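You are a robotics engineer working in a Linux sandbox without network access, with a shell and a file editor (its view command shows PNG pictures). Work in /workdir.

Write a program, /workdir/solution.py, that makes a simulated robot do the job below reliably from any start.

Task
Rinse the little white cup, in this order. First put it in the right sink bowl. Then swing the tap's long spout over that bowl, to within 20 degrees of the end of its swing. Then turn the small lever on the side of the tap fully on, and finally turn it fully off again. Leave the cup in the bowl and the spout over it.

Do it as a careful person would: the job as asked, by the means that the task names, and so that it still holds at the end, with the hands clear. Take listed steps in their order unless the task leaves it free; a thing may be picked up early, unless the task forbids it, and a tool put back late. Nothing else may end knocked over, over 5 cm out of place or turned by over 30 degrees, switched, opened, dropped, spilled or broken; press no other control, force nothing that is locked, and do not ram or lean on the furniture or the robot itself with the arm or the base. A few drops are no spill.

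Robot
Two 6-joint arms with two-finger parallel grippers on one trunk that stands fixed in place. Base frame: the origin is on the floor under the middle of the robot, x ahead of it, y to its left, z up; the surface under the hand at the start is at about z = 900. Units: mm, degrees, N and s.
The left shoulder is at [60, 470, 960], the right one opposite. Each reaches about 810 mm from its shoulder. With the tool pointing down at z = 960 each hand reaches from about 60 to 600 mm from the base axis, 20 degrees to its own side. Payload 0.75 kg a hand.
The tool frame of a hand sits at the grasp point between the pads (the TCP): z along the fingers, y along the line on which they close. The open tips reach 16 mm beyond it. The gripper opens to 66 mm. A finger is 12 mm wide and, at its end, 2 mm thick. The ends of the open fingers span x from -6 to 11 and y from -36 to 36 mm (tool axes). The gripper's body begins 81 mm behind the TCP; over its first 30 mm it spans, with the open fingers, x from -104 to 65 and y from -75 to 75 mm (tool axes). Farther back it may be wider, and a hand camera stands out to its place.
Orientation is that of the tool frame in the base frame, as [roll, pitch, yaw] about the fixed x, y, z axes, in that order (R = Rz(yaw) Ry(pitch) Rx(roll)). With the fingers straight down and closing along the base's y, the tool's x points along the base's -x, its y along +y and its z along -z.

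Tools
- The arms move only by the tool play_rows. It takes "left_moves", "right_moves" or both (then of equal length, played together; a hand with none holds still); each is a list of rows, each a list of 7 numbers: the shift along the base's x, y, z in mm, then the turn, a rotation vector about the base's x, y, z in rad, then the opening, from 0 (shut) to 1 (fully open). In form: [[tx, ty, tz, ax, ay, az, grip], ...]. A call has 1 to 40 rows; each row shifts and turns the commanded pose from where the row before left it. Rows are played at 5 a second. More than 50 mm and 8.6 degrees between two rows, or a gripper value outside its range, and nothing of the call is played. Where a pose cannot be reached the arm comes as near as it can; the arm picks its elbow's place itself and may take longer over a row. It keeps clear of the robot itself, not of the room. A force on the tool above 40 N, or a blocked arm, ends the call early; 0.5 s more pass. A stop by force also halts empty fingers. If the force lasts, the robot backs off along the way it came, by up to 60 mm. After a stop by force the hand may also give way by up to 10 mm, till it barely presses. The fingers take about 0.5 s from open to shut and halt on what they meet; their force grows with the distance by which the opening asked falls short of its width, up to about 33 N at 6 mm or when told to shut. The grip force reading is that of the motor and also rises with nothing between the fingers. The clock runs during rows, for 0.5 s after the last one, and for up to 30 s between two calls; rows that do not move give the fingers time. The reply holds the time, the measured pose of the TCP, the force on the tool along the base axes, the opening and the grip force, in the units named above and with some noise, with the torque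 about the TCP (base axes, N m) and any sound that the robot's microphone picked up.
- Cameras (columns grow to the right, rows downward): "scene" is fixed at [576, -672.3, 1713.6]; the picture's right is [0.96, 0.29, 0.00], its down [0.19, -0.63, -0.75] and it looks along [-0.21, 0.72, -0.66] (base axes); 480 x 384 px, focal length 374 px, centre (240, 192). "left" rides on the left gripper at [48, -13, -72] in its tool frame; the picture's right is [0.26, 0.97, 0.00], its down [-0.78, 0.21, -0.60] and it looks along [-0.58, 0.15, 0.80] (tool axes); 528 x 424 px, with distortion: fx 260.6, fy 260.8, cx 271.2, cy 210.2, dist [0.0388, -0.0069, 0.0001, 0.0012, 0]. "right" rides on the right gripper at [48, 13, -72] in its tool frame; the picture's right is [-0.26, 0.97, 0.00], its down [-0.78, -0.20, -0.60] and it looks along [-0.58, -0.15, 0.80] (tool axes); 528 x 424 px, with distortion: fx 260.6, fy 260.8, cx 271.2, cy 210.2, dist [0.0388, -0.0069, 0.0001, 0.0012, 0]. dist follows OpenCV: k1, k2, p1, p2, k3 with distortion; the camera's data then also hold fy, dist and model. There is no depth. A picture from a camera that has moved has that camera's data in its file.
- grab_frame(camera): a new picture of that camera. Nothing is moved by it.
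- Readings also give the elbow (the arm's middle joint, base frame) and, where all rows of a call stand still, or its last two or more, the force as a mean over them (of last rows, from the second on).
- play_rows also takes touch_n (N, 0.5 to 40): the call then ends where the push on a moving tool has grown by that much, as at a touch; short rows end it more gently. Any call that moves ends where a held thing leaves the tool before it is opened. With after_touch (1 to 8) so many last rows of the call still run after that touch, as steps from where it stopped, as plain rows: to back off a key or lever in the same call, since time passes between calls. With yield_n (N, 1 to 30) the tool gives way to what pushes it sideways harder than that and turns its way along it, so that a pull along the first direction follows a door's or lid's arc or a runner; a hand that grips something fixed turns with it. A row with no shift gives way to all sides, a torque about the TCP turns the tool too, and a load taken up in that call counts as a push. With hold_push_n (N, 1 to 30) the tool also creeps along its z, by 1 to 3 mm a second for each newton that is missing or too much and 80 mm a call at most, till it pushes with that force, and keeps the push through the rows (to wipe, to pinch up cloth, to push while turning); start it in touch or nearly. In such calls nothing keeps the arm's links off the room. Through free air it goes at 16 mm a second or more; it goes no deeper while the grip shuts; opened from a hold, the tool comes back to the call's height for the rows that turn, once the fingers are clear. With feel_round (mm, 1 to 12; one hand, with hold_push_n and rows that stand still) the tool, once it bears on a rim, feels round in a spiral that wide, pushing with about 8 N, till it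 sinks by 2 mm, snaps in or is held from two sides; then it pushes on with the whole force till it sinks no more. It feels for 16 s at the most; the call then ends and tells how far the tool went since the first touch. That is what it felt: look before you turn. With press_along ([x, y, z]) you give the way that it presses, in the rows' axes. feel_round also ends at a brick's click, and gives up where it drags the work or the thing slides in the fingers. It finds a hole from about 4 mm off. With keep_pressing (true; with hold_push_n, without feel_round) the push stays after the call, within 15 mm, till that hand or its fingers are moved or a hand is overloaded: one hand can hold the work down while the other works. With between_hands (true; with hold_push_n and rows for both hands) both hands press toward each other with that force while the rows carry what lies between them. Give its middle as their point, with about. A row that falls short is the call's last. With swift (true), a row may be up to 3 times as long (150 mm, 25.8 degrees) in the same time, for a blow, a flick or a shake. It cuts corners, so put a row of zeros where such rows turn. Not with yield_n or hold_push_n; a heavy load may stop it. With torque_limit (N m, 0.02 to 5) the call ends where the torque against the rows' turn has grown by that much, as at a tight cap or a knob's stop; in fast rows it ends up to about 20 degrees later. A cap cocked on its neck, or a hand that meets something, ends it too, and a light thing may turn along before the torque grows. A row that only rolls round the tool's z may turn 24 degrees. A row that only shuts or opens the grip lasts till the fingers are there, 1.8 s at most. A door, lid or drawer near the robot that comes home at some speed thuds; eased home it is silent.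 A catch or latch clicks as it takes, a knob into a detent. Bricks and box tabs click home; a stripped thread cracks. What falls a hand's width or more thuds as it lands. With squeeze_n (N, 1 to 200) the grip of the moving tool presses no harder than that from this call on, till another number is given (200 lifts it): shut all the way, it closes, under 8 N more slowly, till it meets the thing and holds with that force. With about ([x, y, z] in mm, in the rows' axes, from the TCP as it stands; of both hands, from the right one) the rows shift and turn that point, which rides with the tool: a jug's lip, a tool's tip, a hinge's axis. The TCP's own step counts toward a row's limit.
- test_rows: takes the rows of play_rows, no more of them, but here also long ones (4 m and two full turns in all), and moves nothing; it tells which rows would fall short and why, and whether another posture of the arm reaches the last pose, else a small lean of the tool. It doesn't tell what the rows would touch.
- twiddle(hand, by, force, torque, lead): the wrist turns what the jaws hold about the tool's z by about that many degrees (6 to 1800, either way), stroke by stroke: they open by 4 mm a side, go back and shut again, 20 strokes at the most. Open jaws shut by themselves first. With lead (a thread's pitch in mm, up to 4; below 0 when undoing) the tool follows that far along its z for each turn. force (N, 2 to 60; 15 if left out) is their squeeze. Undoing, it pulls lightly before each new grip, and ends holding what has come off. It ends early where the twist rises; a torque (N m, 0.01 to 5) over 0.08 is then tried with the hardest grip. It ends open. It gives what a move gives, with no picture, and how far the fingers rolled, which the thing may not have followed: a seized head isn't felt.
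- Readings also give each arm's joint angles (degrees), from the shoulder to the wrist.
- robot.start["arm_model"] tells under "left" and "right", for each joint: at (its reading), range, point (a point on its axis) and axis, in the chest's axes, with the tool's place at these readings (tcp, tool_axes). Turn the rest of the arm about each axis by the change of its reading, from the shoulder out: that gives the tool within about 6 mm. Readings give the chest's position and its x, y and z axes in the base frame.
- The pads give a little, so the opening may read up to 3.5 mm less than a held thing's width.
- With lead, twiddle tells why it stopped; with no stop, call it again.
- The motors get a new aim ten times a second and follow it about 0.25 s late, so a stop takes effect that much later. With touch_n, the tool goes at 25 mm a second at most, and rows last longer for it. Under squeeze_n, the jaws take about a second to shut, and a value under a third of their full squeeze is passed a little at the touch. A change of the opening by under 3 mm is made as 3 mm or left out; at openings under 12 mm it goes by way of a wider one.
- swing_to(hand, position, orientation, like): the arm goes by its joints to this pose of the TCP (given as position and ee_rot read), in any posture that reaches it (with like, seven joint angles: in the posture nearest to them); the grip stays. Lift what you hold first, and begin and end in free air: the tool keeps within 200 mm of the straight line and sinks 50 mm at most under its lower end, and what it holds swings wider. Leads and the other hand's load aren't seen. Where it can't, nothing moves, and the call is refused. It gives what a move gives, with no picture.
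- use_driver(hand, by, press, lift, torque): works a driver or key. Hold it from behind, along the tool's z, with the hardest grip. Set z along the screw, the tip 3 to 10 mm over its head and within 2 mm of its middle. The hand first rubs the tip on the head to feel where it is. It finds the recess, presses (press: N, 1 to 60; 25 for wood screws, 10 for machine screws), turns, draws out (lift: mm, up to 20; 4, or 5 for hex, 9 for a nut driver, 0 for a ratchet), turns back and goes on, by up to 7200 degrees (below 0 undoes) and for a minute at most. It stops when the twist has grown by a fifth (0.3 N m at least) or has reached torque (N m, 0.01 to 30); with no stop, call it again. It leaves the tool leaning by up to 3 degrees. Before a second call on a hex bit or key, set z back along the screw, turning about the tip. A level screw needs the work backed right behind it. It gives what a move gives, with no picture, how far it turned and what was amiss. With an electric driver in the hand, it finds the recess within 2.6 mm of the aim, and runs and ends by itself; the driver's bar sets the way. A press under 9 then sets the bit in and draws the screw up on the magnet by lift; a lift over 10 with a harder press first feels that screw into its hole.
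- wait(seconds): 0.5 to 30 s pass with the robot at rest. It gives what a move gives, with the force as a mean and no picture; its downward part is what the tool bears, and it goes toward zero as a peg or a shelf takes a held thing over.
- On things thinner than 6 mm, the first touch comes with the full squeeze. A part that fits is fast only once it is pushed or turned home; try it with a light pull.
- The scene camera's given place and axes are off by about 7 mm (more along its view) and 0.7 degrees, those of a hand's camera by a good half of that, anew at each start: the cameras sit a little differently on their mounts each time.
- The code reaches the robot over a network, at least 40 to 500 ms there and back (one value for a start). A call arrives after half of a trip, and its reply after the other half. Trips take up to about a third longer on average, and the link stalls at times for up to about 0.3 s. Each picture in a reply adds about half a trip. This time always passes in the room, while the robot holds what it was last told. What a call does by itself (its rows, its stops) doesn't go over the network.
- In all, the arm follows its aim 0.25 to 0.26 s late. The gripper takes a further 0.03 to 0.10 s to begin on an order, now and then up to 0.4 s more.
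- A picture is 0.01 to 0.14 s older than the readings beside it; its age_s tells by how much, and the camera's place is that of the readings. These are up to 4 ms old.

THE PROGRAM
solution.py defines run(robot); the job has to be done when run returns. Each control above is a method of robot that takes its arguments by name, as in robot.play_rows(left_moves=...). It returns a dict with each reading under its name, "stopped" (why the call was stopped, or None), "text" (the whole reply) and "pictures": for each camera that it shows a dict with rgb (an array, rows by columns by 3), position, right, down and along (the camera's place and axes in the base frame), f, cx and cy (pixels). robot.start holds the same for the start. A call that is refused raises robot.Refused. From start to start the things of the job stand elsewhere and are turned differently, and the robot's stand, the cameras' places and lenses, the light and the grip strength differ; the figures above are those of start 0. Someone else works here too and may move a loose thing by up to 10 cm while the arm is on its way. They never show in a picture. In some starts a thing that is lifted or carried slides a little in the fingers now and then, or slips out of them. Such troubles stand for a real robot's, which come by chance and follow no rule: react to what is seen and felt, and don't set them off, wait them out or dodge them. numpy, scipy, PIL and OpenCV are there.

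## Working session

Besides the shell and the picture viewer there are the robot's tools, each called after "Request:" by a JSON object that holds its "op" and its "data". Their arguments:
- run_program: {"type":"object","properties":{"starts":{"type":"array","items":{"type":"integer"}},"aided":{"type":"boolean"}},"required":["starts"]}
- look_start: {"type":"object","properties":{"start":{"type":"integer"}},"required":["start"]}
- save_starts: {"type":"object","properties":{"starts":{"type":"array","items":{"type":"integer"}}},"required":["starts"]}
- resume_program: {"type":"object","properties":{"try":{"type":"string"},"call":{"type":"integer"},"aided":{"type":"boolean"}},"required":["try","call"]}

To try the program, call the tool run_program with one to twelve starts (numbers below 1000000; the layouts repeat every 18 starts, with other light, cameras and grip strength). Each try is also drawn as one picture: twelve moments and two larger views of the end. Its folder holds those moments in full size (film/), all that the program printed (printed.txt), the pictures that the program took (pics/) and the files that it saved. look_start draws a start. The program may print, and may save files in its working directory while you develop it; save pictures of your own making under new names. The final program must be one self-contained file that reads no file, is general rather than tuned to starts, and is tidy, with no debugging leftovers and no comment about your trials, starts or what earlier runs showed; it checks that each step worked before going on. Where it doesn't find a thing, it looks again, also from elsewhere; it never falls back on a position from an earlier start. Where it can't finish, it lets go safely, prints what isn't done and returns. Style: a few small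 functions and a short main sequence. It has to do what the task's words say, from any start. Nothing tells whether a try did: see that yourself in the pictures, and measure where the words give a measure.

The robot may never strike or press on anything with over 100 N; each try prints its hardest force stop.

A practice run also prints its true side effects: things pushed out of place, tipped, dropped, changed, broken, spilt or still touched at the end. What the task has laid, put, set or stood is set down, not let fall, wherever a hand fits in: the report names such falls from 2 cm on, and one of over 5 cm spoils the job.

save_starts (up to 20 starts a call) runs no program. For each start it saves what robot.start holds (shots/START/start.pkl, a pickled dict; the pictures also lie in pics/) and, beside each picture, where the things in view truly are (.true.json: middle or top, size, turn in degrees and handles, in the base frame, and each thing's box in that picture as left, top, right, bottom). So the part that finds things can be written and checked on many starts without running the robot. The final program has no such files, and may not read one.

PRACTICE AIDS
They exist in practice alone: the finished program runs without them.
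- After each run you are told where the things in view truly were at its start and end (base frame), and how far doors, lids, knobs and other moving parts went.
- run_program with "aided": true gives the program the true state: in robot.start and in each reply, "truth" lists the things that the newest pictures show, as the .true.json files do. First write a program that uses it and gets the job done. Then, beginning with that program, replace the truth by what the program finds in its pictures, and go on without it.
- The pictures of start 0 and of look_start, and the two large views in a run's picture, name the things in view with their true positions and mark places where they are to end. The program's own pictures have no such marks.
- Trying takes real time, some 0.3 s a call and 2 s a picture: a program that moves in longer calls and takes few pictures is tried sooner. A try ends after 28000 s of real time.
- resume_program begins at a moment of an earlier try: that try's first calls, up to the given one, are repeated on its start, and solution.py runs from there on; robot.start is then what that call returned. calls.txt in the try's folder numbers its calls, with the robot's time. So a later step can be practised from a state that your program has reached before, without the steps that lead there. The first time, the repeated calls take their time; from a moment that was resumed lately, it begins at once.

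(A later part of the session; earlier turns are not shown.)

View /workdir/dev/m0.png

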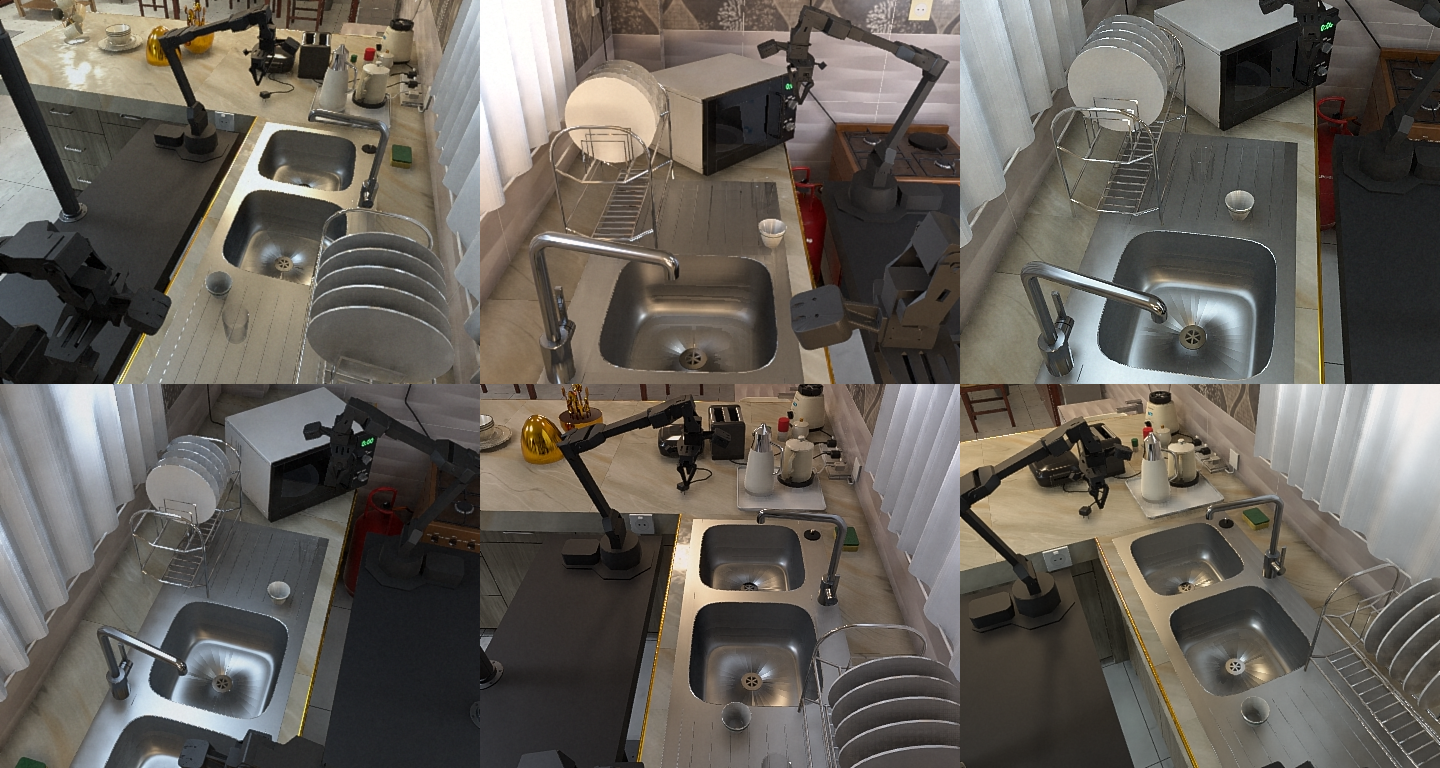

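View /workdir/dev/m1.png

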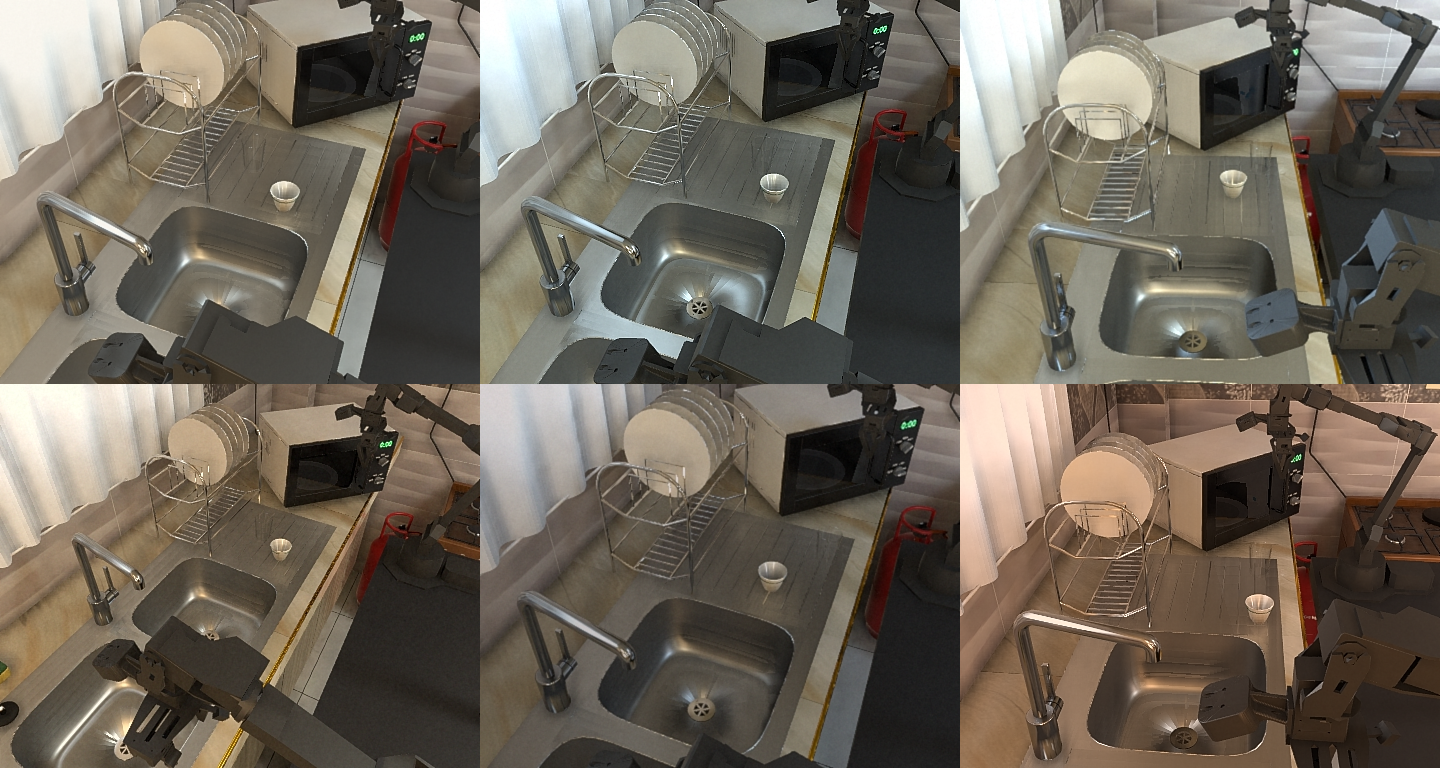

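View /workdir/dev/m2.png

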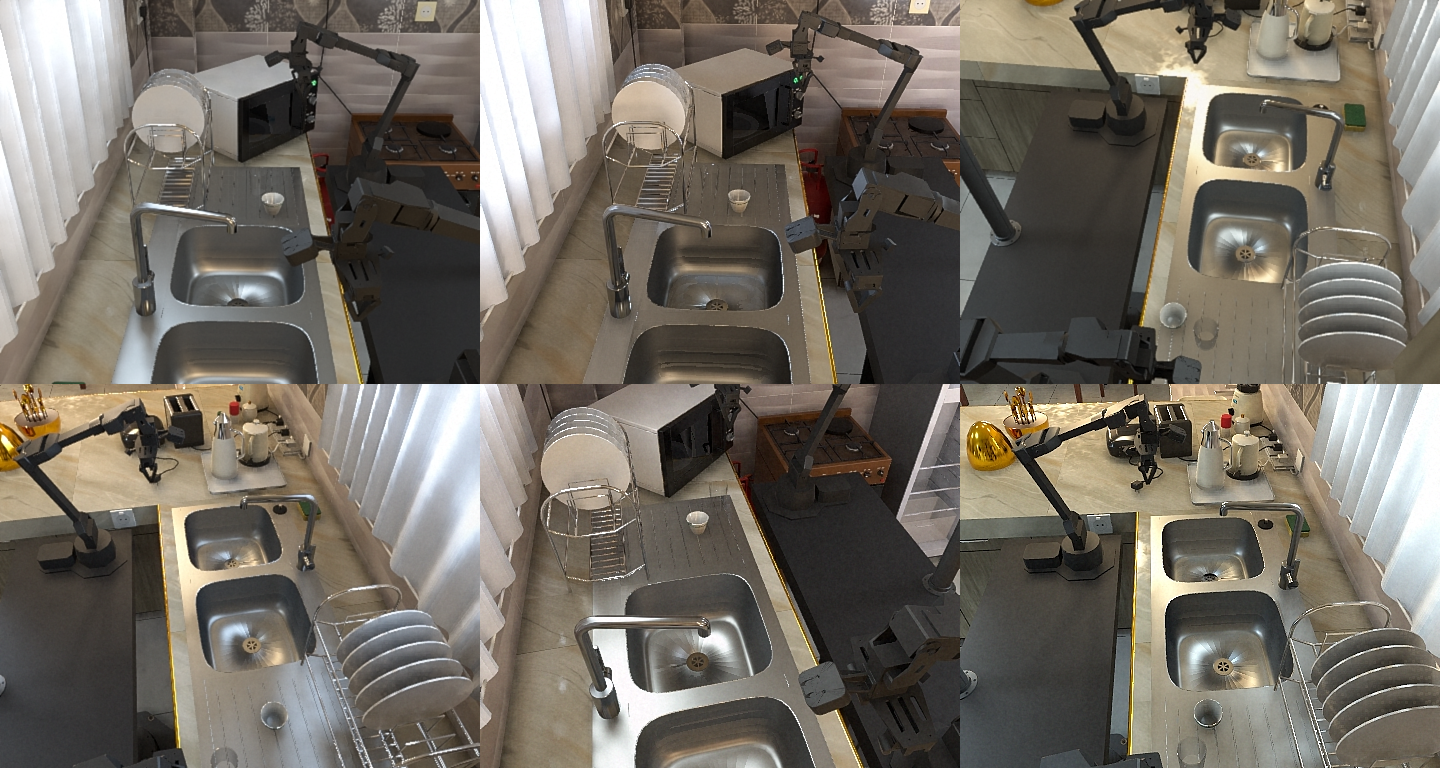

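```bash
cd /workdir; cat > dev/util.py <<'E'
import json,pickle,numpy as np,cv2
from PIL import Image
def load(s):
    d=pickle.load(open(f'/workdir/shots/{s}/start.pkl','rb'))
    T={}
    for c in ['scene','left','right']:
        for t in json.load(open(f'/workdir/shots/{s}/pics/000_{c}.true.json'))['things']:
            T.setdefault(t['name'],t)
    return d,T
def proj(p,P):
    P=np.asarray(P,float)-np.asarray(p['position'])
    z=P@np.asarray(p['along']); x=P@np.asarray(p['right'])/z; y=P@np.asarray(p['down'])/z
    if 'dist' in p:
        k1,k2,p1,p2,k3=p['dist']; r=x*x+y*y; g=1+k1*r+k2*r*r+k3*r**3
        x,y=x*g+2*p1*x*y+p2*(r+2*x*x), y*g+p1*(r+2*y*y)+2*p2*x*y
    return np.stack([p['cx']+p['f']*x,p['cy']+p.get('fy',p['f'])*y],-1)
def crop(p,P,mm,out=400):
    uv=proj(p,P); z=(np.asarray(P)-p['position'])@np.asarray(p['along']); h=mm*p['f']/z
    s=out/(2*h)
    M=np.array([[s,0,out/2-s*uv[0]],[0,s,out/2-s*uv[1]]])
    return cv2.warpAffine(p['rgb'],M,(out,out),flags=cv2.INTER_CUBIC),M
def mont(ims,n,fn):
    h,w=ims[0].shape[:2]
    ims=[i if i.ndim==3 else np.dstack([i]*3) for i in ims]
    while len(ims)%n: ims.append(np.zeros_like(ims[0]))
    Image.fromarray(np.vstack([np.hstack(ims[i:i+n]) for i in range(0,len(ims),n)]).astype(np.uint8)).save(fn)
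E
cd dev; python3 -c "
from util import *
ims=[];c=[]
for s in [1,2,6,7,8,11,4,5,17,14,3,16]:
    d,T=load(s); p=d['pictures']['scene']
    ims.append(crop(p,np.array(T['sink tap lever']['pivot'])+[0,20,20],110,380)[0])
    c.append(crop(p,np.array(T['kahawa cup']['centre']),60,300)[0])
mont(ims,4,'a.png');mont(c,4,'b.png')
"
```

```text
(no output)
```

View /workdir/dev/a.png

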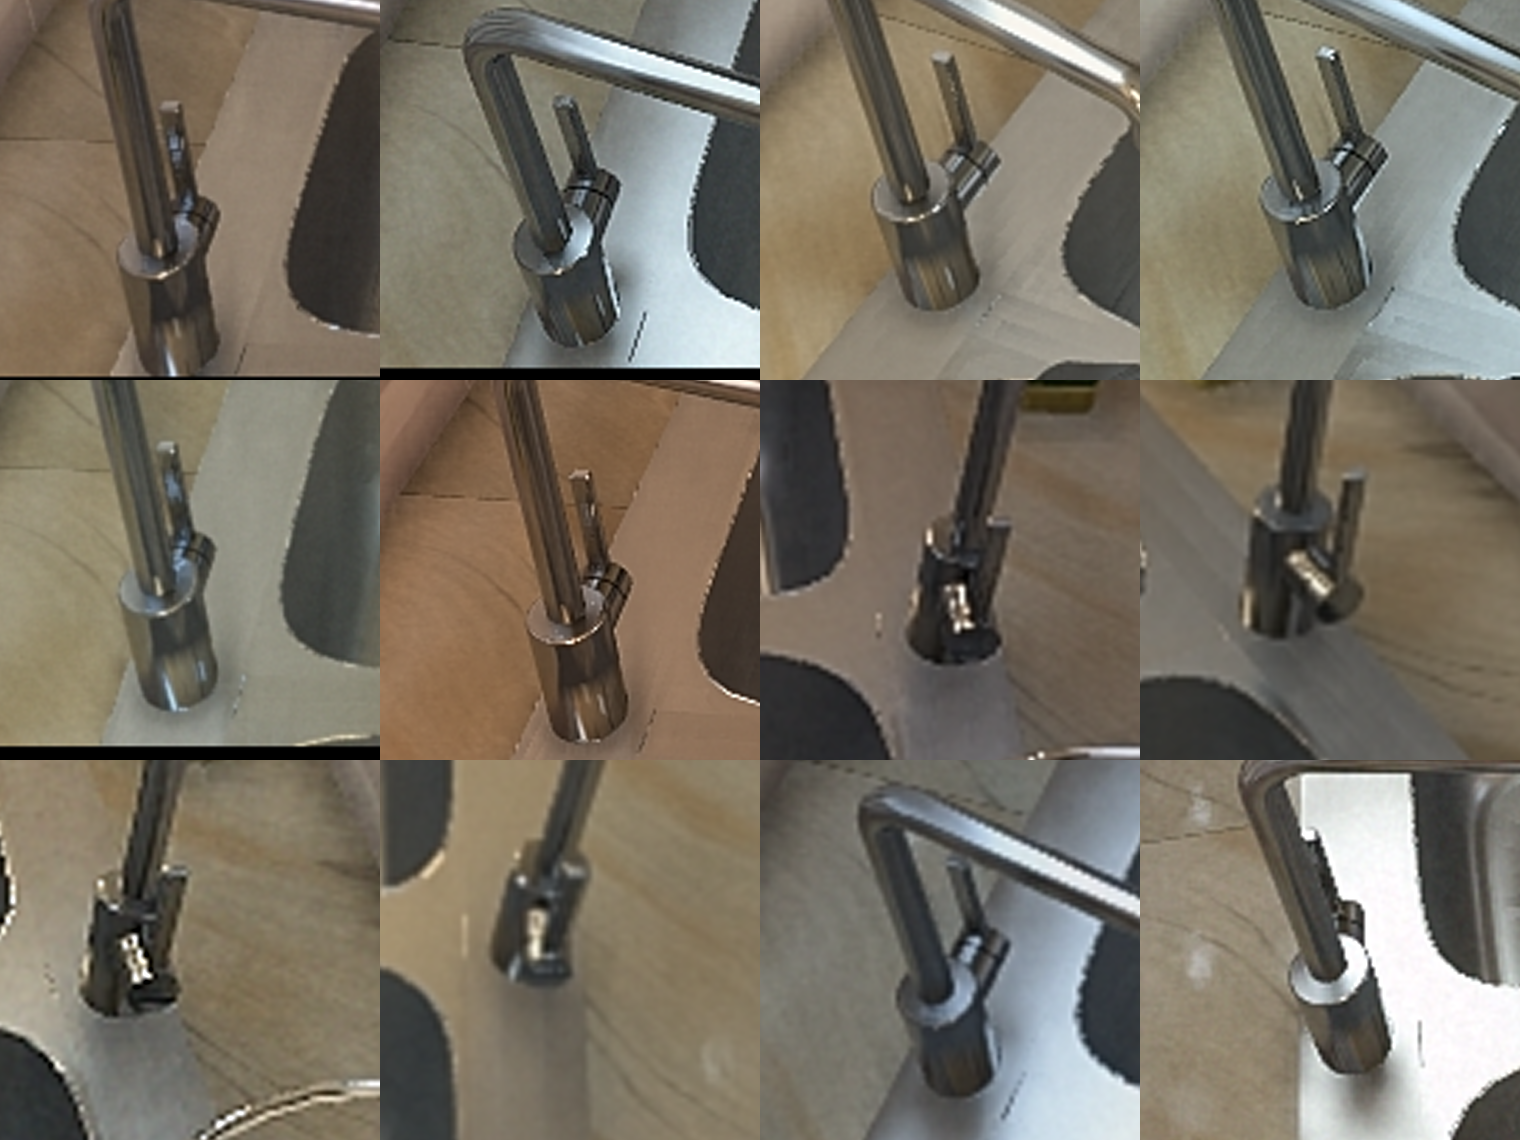

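View /workdir/dev/b.png

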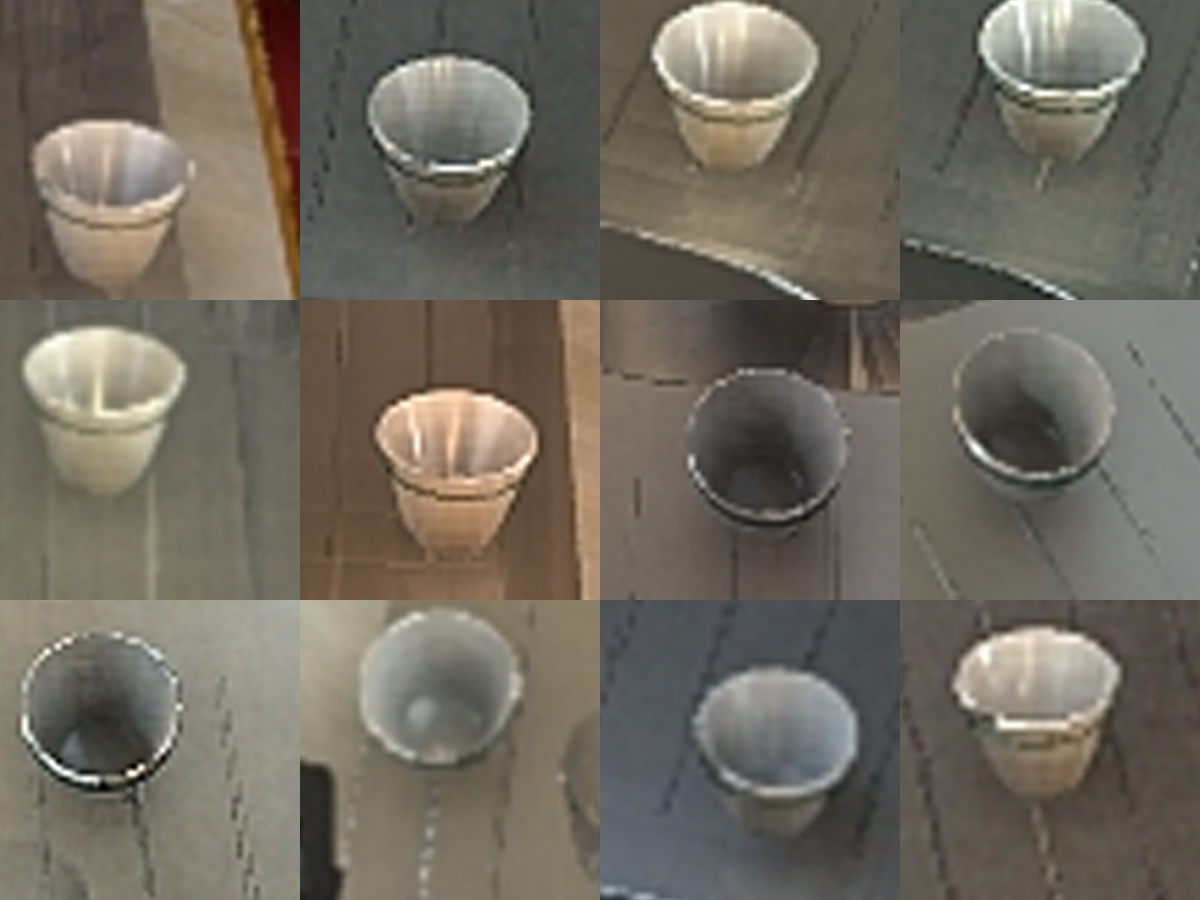

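```bash
cd /workdir/dev; python3 -c "
from util import *
ims=[]
for s in [14,3,17,16]:
    d,T=load(s); p=d['pictures']['scene']
    o=np.array(T['sink right']['top'])
    X,Y=np.meshgrid(np.arange(-280,320,1.5),np.arange(620,-560,-1.5))
    uv=proj(p,np.dstack([X+o[0],Y+o[1],X*0+903])).astype(np.float32)
    im=cv2.remap(p['rgb'],uv[...,0],uv[...,1],cv2.INTER_CUBIC)
    for x in range(-200,301,100):
      for y in range(-500,601,100):
        cv2.drawMarker(im,(int((x+280)/1.5),int((620-y)/1.5)),(255,0,0) if (x or y) else (0,255,0),0,5)
    ims.append(im)
mont(ims,4,'a.png')
"
```

```text
(no output)
```

View /workdir/dev/a.png

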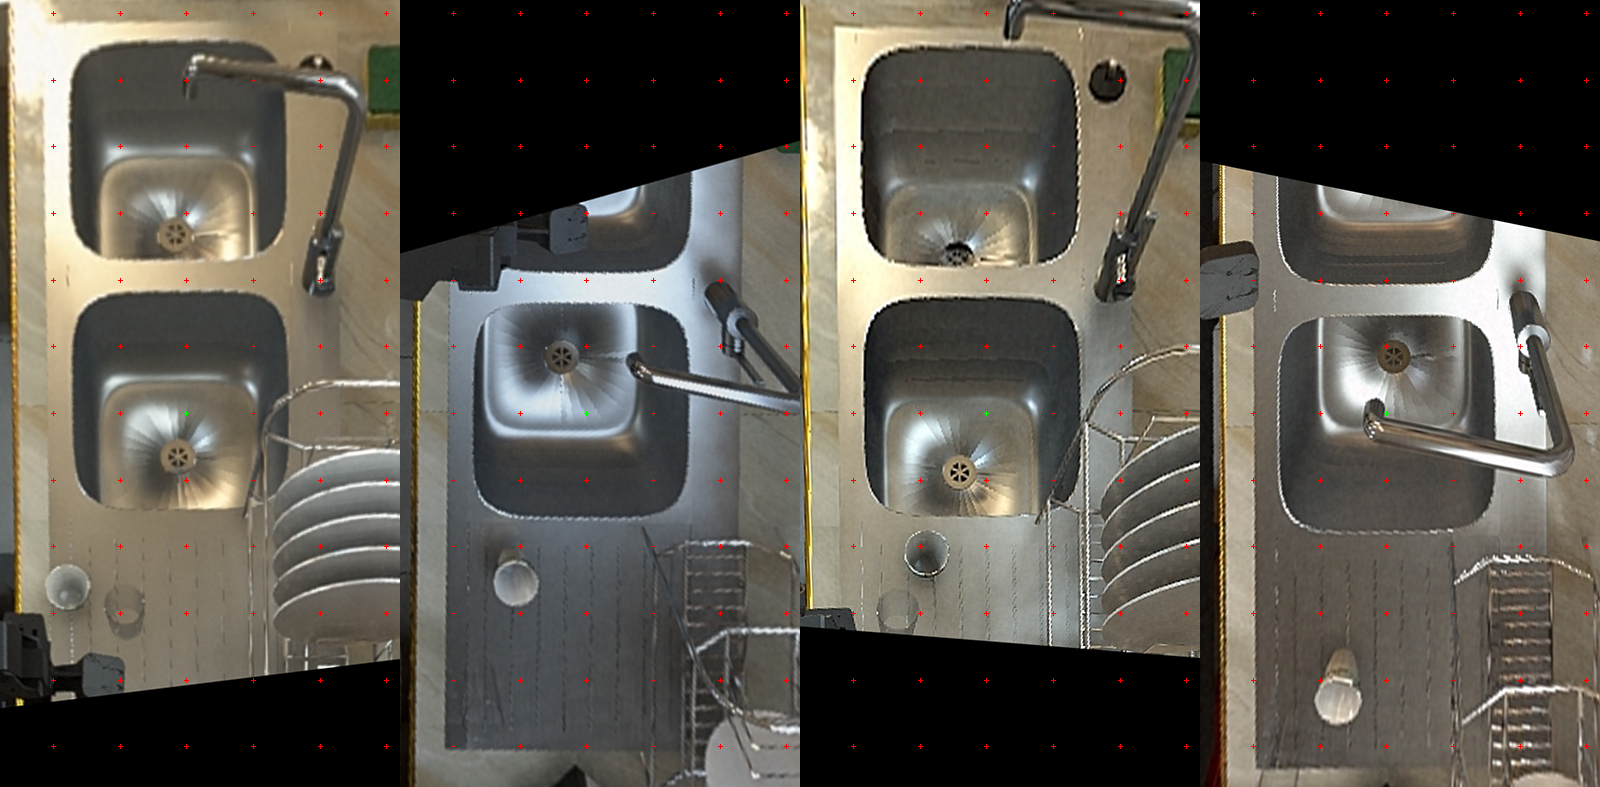

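```bash
cd /workdir; cat > dev/base.py <<'E'
import pickle
import numpy as np
from scipy.spatial.transform import Rotation as Rot
LOG=[]
def tool(heading, pitch=0, lean=0, spin=0):
    return (Rot.from_euler('z',heading,degrees=True)*Rot.from_euler('x',lean,degrees=True)*Rot.from_euler('y',180-pitch,degrees=True)*Rot.from_euler('z',spin,degrees=True))
class Arm:
    def __init__(s,robot,side):
        s.robot,s.side=robot,side; s.last=robot.start
        s.p,s.R=s.read(); s.grip=min(1,robot.start[side+'_gripper_width']/66)
    def read(s):
        return np.array(s.last[s.side+'_position']),Rot.from_euler('xyz',s.last[s.side+'_ee_rot'],degrees=True)
    def move(s,p=None,R=None,grip=None,step=35,hold=1,tag='',**kw):
        p=s.p if p is None else np.array(p,float); R=s.R if R is None else R
        s.grip=s.grip if grip is None else grip
        d=p-s.p; r=(R*s.R.inv()).as_rotvec()
        n=int(max(np.linalg.norm(d)/step,np.linalg.norm(r)/0.13))+1
        rows=[[*(d/n),*(r/n),s.grip]]*n+[[0]*6+[s.grip]]*hold
        for i in range(0,len(rows),40):
            s.last=s.robot.play_rows(**{s.side+'_moves':[[float(v) for v in x] for x in rows[i:i+40]]},**kw)
        s.p,s.R=p,R
        s.say(tag)
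    def say(s,tag):
        q,Q=s.read(); L=s.last
        print(tag,s.side,'t',L['time'],'cmd',s.p.round(1),'err',(q-s.p).round(1),np.degrees((Q*s.R.inv()).as_rotvec()).round(1),'F',L[s.side+'_contact_force'],'w',L[s.side+'_gripper_width'],L[s.side+'_grip_force'],'J',L[s.side+'_joint angles'],L['stopped'],list(L.get('pictures') or []))
        LOG.append((tag,L))
def snap(robot,cam,tag=''):
    r=robot.grab_frame(camera=cam); LOG.append((tag,r)); return r['pictures'][cam]
def truth(robot):
    return {t['name']:t for t in robot.start['truth']} if isinstance(robot.start['truth'],list) else {t['name']:t for t in robot.start['truth']['things']}
def run(robot):
    try: main(robot)
    finally: pickle.dump(LOG,open('log.pkl','wb'))
E
cat dev/base.py - > solution.py <<'E'
def main(robot):
    print(str(robot.start['truth'])[:300]); print([a for a in dir(robot) if a[0]!='_'])
    R=Arm(robot,'right'); L=Arm(robot,'left')
    R.move([330,-250,1130],tool(30,0),tag='view')
    print(R.last['text'])
    R.move(tag='same'); R.move(tag='same')
    snap(robot,'right')
    R.move([340,-150,1030],tool(0,25,-18),tag='pre',grip=0.5)
    snap(robot,'right');snap(robot,'scene')
    R.move([460,30,1000],tool(50,25,-18),tag='sink')
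    snap(robot,'right');snap(robot,'scene')
    L.move([380,330,1080],tool(-60,40),tag='lview')
    snap(robot,'left');snap(robot,'scene')
    R.move([330,-250,1130],tool(30,0),tag='view')
    L.move([420,250,1020],tool(-25,70,0,-90),tag='l2')
    snap(robot,'left');snap(robot,'scene')
    print(robot.test_rows(left_moves=[[250,-70,0,0,0,0,1],[200,0,0,0,0,0,1]]))
E
```

```text
(no output)
```

Request:
{"op": "run_program", "data": {"starts": [18], "aided": true}}

```text
start 18: the program ran to its end; ended at 18 s after 18 calls; force stops 0; side effects: none; picture: runs/002_start18/film.png
truly, at the start (base frame, mm): kahawa cup middle [372.0, -191.0, 927.0], turned -90.0 degrees; sink right top [490.0, 55.0, 754.0], turned -90.0 degrees; sink swivel spout middle [630.0, 241.0, 1136.0], turned to -10.0 degrees (shut -50.0, open 50.0); sink tap lever middle [695.0, 181.0, 969.0], turned to 0.0 degrees (shut 0.0, open 50.0); microwave door middle [379.0, -595.0, 1021.0], turned to 0.0 degrees (shut 0.0, open 100.0); microwave timer middle [231.0, -721.0, 965.0], turned to 0.0 degrees (shut 0.0, open 180.0); tea glass middle [442.0, -280.0, 943.0], turned -90.0 degrees; microwave middle [457.0, -723.0, 1017.0], turned -134.0 degrees; sandwich maker plug middle [240.0, 783.0, 921.0], turned 142.0 degrees; white plate middle [688.0, -375.0, 1168.0], turned 0.0 degrees; white plate middle [688.0, -341.0, 1168.0], turned 0.0 degrees; white plate middle [688.0, -307.0, 1168.0], turned 0.0 degrees; white plate middle [688.0, -273.0, 1168.0], turned 0.0 degrees; dish rack middle [686.0, -290.0, 1054.0], turned -90.0 degrees; vacuum flask middle [543.0, 806.0, 1011.0], turned -30.0 degrees
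truly, at the end (base frame, mm): kahawa cup middle [372.0, -191.0, 927.0], turned -90.0 degrees; sink right top [490.0, 55.0, 754.0], turned -90.0 degrees; sink swivel spout middle [630.0, 241.0, 1136.0], turned to -10.0 degrees (shut -50.0, open 50.0); sink tap lever middle [695.0, 181.0, 969.0], turned to 0.0 degrees (shut 0.0, open 50.0); tea glass middle [442.0, -280.0, 943.0], turned -90.0 degrees; white plate middle [688.0, -239.0, 1168.0], turned 0.0 degrees; white plate middle [688.0, -273.0, 1168.0], turned 0.0 degrees; dish rack middle [686.0, -290.0, 1054.0], turned -90.0 degrees; white plate middle [688.0, -307.0, 1168.0], turned 0.0 degrees; microwave door middle [379.0, -595.0, 1021.0], turned to 0.0 degrees (shut 0.0, open 100.0); white plate middle [688.0, -341.0, 1168.0], turned 0.0 degrees; white plate middle [688.0, -375.0, 1168.0], turned 0.0 degrees; sink plug middle [695.0, 530.0, 916.0], turned -90.0 degrees
truly, parts that move: sink swivel spout turns from -50 (shut) to 50 (open) degrees: -10 at the start, -10 to -10 on the way, -10 at the end; sink tap lever turns from 0 (shut) to 50 (open) degrees: 0 at the start, 0 to 0 on the way, 0 at the end; microwave door turns from 0 (shut) to 100 (open) degrees: 0 at the start, 0 to 0 on the way, 0 at the end; microwave timer turns from 0 (shut) to 180 (open) degrees: 0 at the start, 0 to 0 on the way, 0 at the end
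10.3] [ 9.6 -4.4 -9.7] F [1.2, -0.5, 8.5] w 65.9 0.1 J [29.8, -16.1, 0.0, 139.2, 175.4, 12.5, -97.2] None []
{'stopped': None, 'text': 'left hand would fall short: row 2 (row 2: the arm is stretched; short by 85.0 mm and 0.0 degrees; no clear posture reaches the last pose from here)', 'left hand would fall short': 'row 2 (row 2: the arm is stretched; short by 85.0 mm and 0.0 degrees; no clear posture reaches the last pose from here)', 'truth': [{'name': 'kahawa cup', 'centre': [372.0, -191.0, 927.0], 'size': [64.0, 64.0, 49.0], 'yaw': -90.0, 'tilt': 0, 'foot_top_z': [903.0, 952.0]}, {'name': 'sink right', 'top': [490.0, 55.0, 754.0], 'size': [199.0, 199.0], 'yaw': -90.0}, {'name': 'sink swivel spout', 'centre': [630.0, 241.0, 1136.0], 'handles': [[577.0, 251.0, 1179.0]], 'moves': 'turns', 'axis': [0.0, 0.0, 1.0], 'pivot': [695.0, 230.0, 993.0], 'now': -10.0, 'shut_open': [-50.0, 50.0]}, {'name': 'sink tap lever', 'centre': [695.0, 181.0, 969.0], 'handles': [[695.0, 180.0, 1028.0]], 'moves': 'turns', 'axis': [0.0, -1.0, 0.0], 'pivot': [695.0, 180.0, 958.0], 'now': 0.0, 'shut_open': [0.0, 50.0]}, {'name': 'tea glass', 'centre': [442.0, -280.0, 943.0], 'size': [58.0, 55.0, 80.0], 'yaw': -90.0, 'tilt': 0, 'foot_top_z': [903.0, 983.0]}, {'name': 'white plate', 'centre': [688.0, -239.0, 1168.0], 'size': [200.0, 200.0, 12.0], 'yaw': 0.0, 'tilt': 90, 'foot_top_z': [1066.0, 1269.0]}, {'name': 'white plate', 'centre': [688.0, -273.0, 1168.0], 'size': [200.0, 200.0, 12.0], 'yaw': 0.0, 'tilt': 90, 'foot_top_z': [1066.0, 1269.0]}, {'name': 'dish rack', 'centre': [686.0, -290.0, 1054.0], 'size': [348.0, 209.0, 304.0], 'yaw': -90.0, 'tilt': 1, 'foot_top_z': [900.0, 1207.0]}, {'name': 'white plate', 'centre': [688.0, -307.0, 1168.0], 'size': [200.0, 200.0, 12.0], 'yaw': 0.0, 'tilt': 90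, 'foot_top_z': [1066.0, 1269.0]}, {'name': 'microwave door', 'centre': [379.0, -595.0, 1021.0], 'handles': [[264.0, -658.0, 1020.0]], 'moves': 'turns', 'axis': [0.0, 0.0, -1.0], 'pivot': [485.0, -476.0, 900.0], 'now': 0.0, 'shut_open': [0.0, 100.0]}, {'name': 'white plate', 'centre': [688.0, -341.0, 1168.0], 'size': [200.0, 200.0, 12.0], 'yaw': 0.0, 'tilt': 90, 'foot_top_z': [1066.0, 1269.0]}, {'name': 'white plate', 'centre': [688.0, -375.0, 1168.0], 'size': [200.0, 200.0, 12.0], 'yaw': 0.0, 'tilt': 90, 'foot_top_z': [1066.0, 1269.0]}, {'name': 'sink plug', 'centre': [695.0, 530.0, 916.0], 'size': [56.0, 56.0, 26.0], 'yaw': -90.0, 'tilt': 0, 'foot_top_z': [903.0, 929.0]}], 'pictures': {}}
```

```bash
cd /workdir; ls runs/002_start18 runs/002_start18/pics; cut -c1-400 runs/002_start18/printed.txt | head -42; cd dev; python3 -c "
from util import *
L=pickle.load(open('../runs/002_start18/log.pkl','rb'))
ims=[];sc=[]
for t,r in L:
    for c,p in (r.get('pictures') or {}).items():
        (sc if c=='scene' else ims).append(p['rgb'] if c!='scene' else cv2.resize(p['rgb'],(528,424)))
mont(ims+sc,3,'a.png')
print([k for k in L[3][1]])
"
```

```text
runs/002_start18:
calls.txt
film
film.png
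log.pkl
pics
printed.txt
solution.py

runs/002_start18/pics:
000_left.json
000_left.png
000_right.json
000_right.png
000_scene.json
000_scene.png
004_right.json
004_right.png
007_right.json
007_right.png
008_scene.json
008_scene.png
010_right.json
010_right.png
011_scene.json
011_scene.png
013_left.json
013_left.png
014_scene.json
014_scene.png
018_left.json
018_left.png
019_scene.json
019_scene.png
[{'name': 'kahawa cup', 'centre': [372.0, -191.0, 927.0], 'size': [64.0, 64.0, 49.0], 'yaw': -90.0, 'tilt': 0, 'foot_top_z': [903.0, 952.0]}, {'name': 'sink right', 'top': [490.0, 55.0, 754.0], 'size': [199.0, 199.0], 'yaw': -90.0}, {'name': 'sink swivel spout', 'centre': [630.0, 241.0, 1136.0], 'ha
['Refused', 'start']
view right t 2.2 cmd [ 330. -250. 1130.] err [-2.5 -0.6 -2. ] [-0.4  0.2 -0.3] F [-9.7, -9.7, -10.9] w 65.9 0.0 J [39.4, -0.8, 0.0, 77.9, -0.1, 103.3, 9.6] None []
time: 2.2
left_position: [300.1, 469.9, 1158.1]
left_ee_rot: [179.9, -0.4, -179.9]
left_contact_force: [-1.2, -0.6, -1.2]
left_wrist_torque: [0.08, -0.24, 0.05]
left_gripper_width: 65.9
left_grip_force: 0.1
left_joint angles: [0.1, -19.3, 0.0, 90.8, -0.1, 108.9, 0.1]
left_elbow: [17.1, 469.9, 1262.9]
right_position: [327.5, -250.6, 1128.0]
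right_ee_rot: [-179.8, -0.4, -150.3]
right_contact_force: [-9.7, -9.7, -10.9]
right_wrist_torque: [0.01, 0.14, -0.01]
right_gripper_width: 65.9
right_grip_force: 0.0
right_joint angles: [39.4, -0.8, 0.0, 77.9, -0.1, 103.3, 9.6]
right_elbow: [103.1, -434.9, 1261.2]
right joints allow a turn about the tool's z of: [160.0, -180.0]
chest position: [0.1, 0.1, 959.9]
chest axes: [[1.0, 0.0, 0.0], [0.0, 1.0, 0.0], [0.0, 0.0, 1.0]]
same right t 3.1 cmd [ 330. -250. 1130.] err [-2.4 -0.4 -1.8] [-0.4  0.2 -0.3] F [-9.9, -10.9, -8.9] w 65.9 0.1 J [39.4, -0.8, 0.0, 77.9, -0.1, 103.3, 9.6] None []
same right t 4.1 cmd [ 330. -250. 1130.] err [-2.3 -0.3 -1.7] [-0.3  0.2 -0.3] F [-10.0, -8.0, -7.5] w 65.9 0.1 J [39.4, -0.8, 0.0, 77.8, -0.1, 103.3, 9.6] None []
pre right t 6.1 cmd [ 340. -150. 1030.] err [-3.1 -3.2 -3.7] [-0.8  0.1  0.1] F [-7.3, -14.2, -3.9] w 33.1 0.1 J [62.8, 12.8, 0.0, 85.3, -30.6, 86.9, 61.5] None []
sink right t 8.4 cmd [ 460.   30. 1000.] err [-1.8 -1.7 -7.2] [-0.3  0.1  0.2] F [-20.0, -26.7, -8.3] w 33.1 0.1 J [57.3, 47.9, 0.0, 32.7, -20.0, 76.4, 3.8] None []
lview left t 11.3 cmd [ 380.  330. 1080.] err [-0.8  0.9  4.2] [-0.3 -0.4  0.3] F [1.6, 0.6, 8.3] w 65.9 0.1 J [6.2, -19.5, 0.0, 114.6, 35.7, 63.0, -64.0] None []
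view right t 14.2 cmd [ 330. -250. 1130.] err [ 4.6  6.5 -9.4] [-0.9  0.5  0. ] F [13.1, 11.7, 6.5] w 33.1 0.1 J [39.7, 1.2, 0.0, 76.9, -0.3, 102.9, 9.6] None []
l2 left t 17.8 cmd [ 420.  250. 1020.] err [-4.  12.5 10.3] [ 9.6 -4.4 -9.7] F [1.2, -0.5, 8.5] w 65.9 0.1 J [29.8, -16.1, 0.0, 139.2, 175.4, 12.5, -97.2] None []
{'stopped': None, 'text': 'left hand would fall short: row 2 (row 2: the arm is stretched; short by 85.0 mm and 0.0 degrees; no clear posture reaches the last pose from here)', 'left hand would fall short': 'row 2 (row 2: the arm is stretched; short by 85.0 mm and 0.0 degrees; no clear posture reaches the last pose from here)', 'truth': [{'name': 'kahawa cup', 'centre': [372.0, -191.0, 927.0], 'si
['stopped', 'text', 'taken', 'truth', 'pictures']
```

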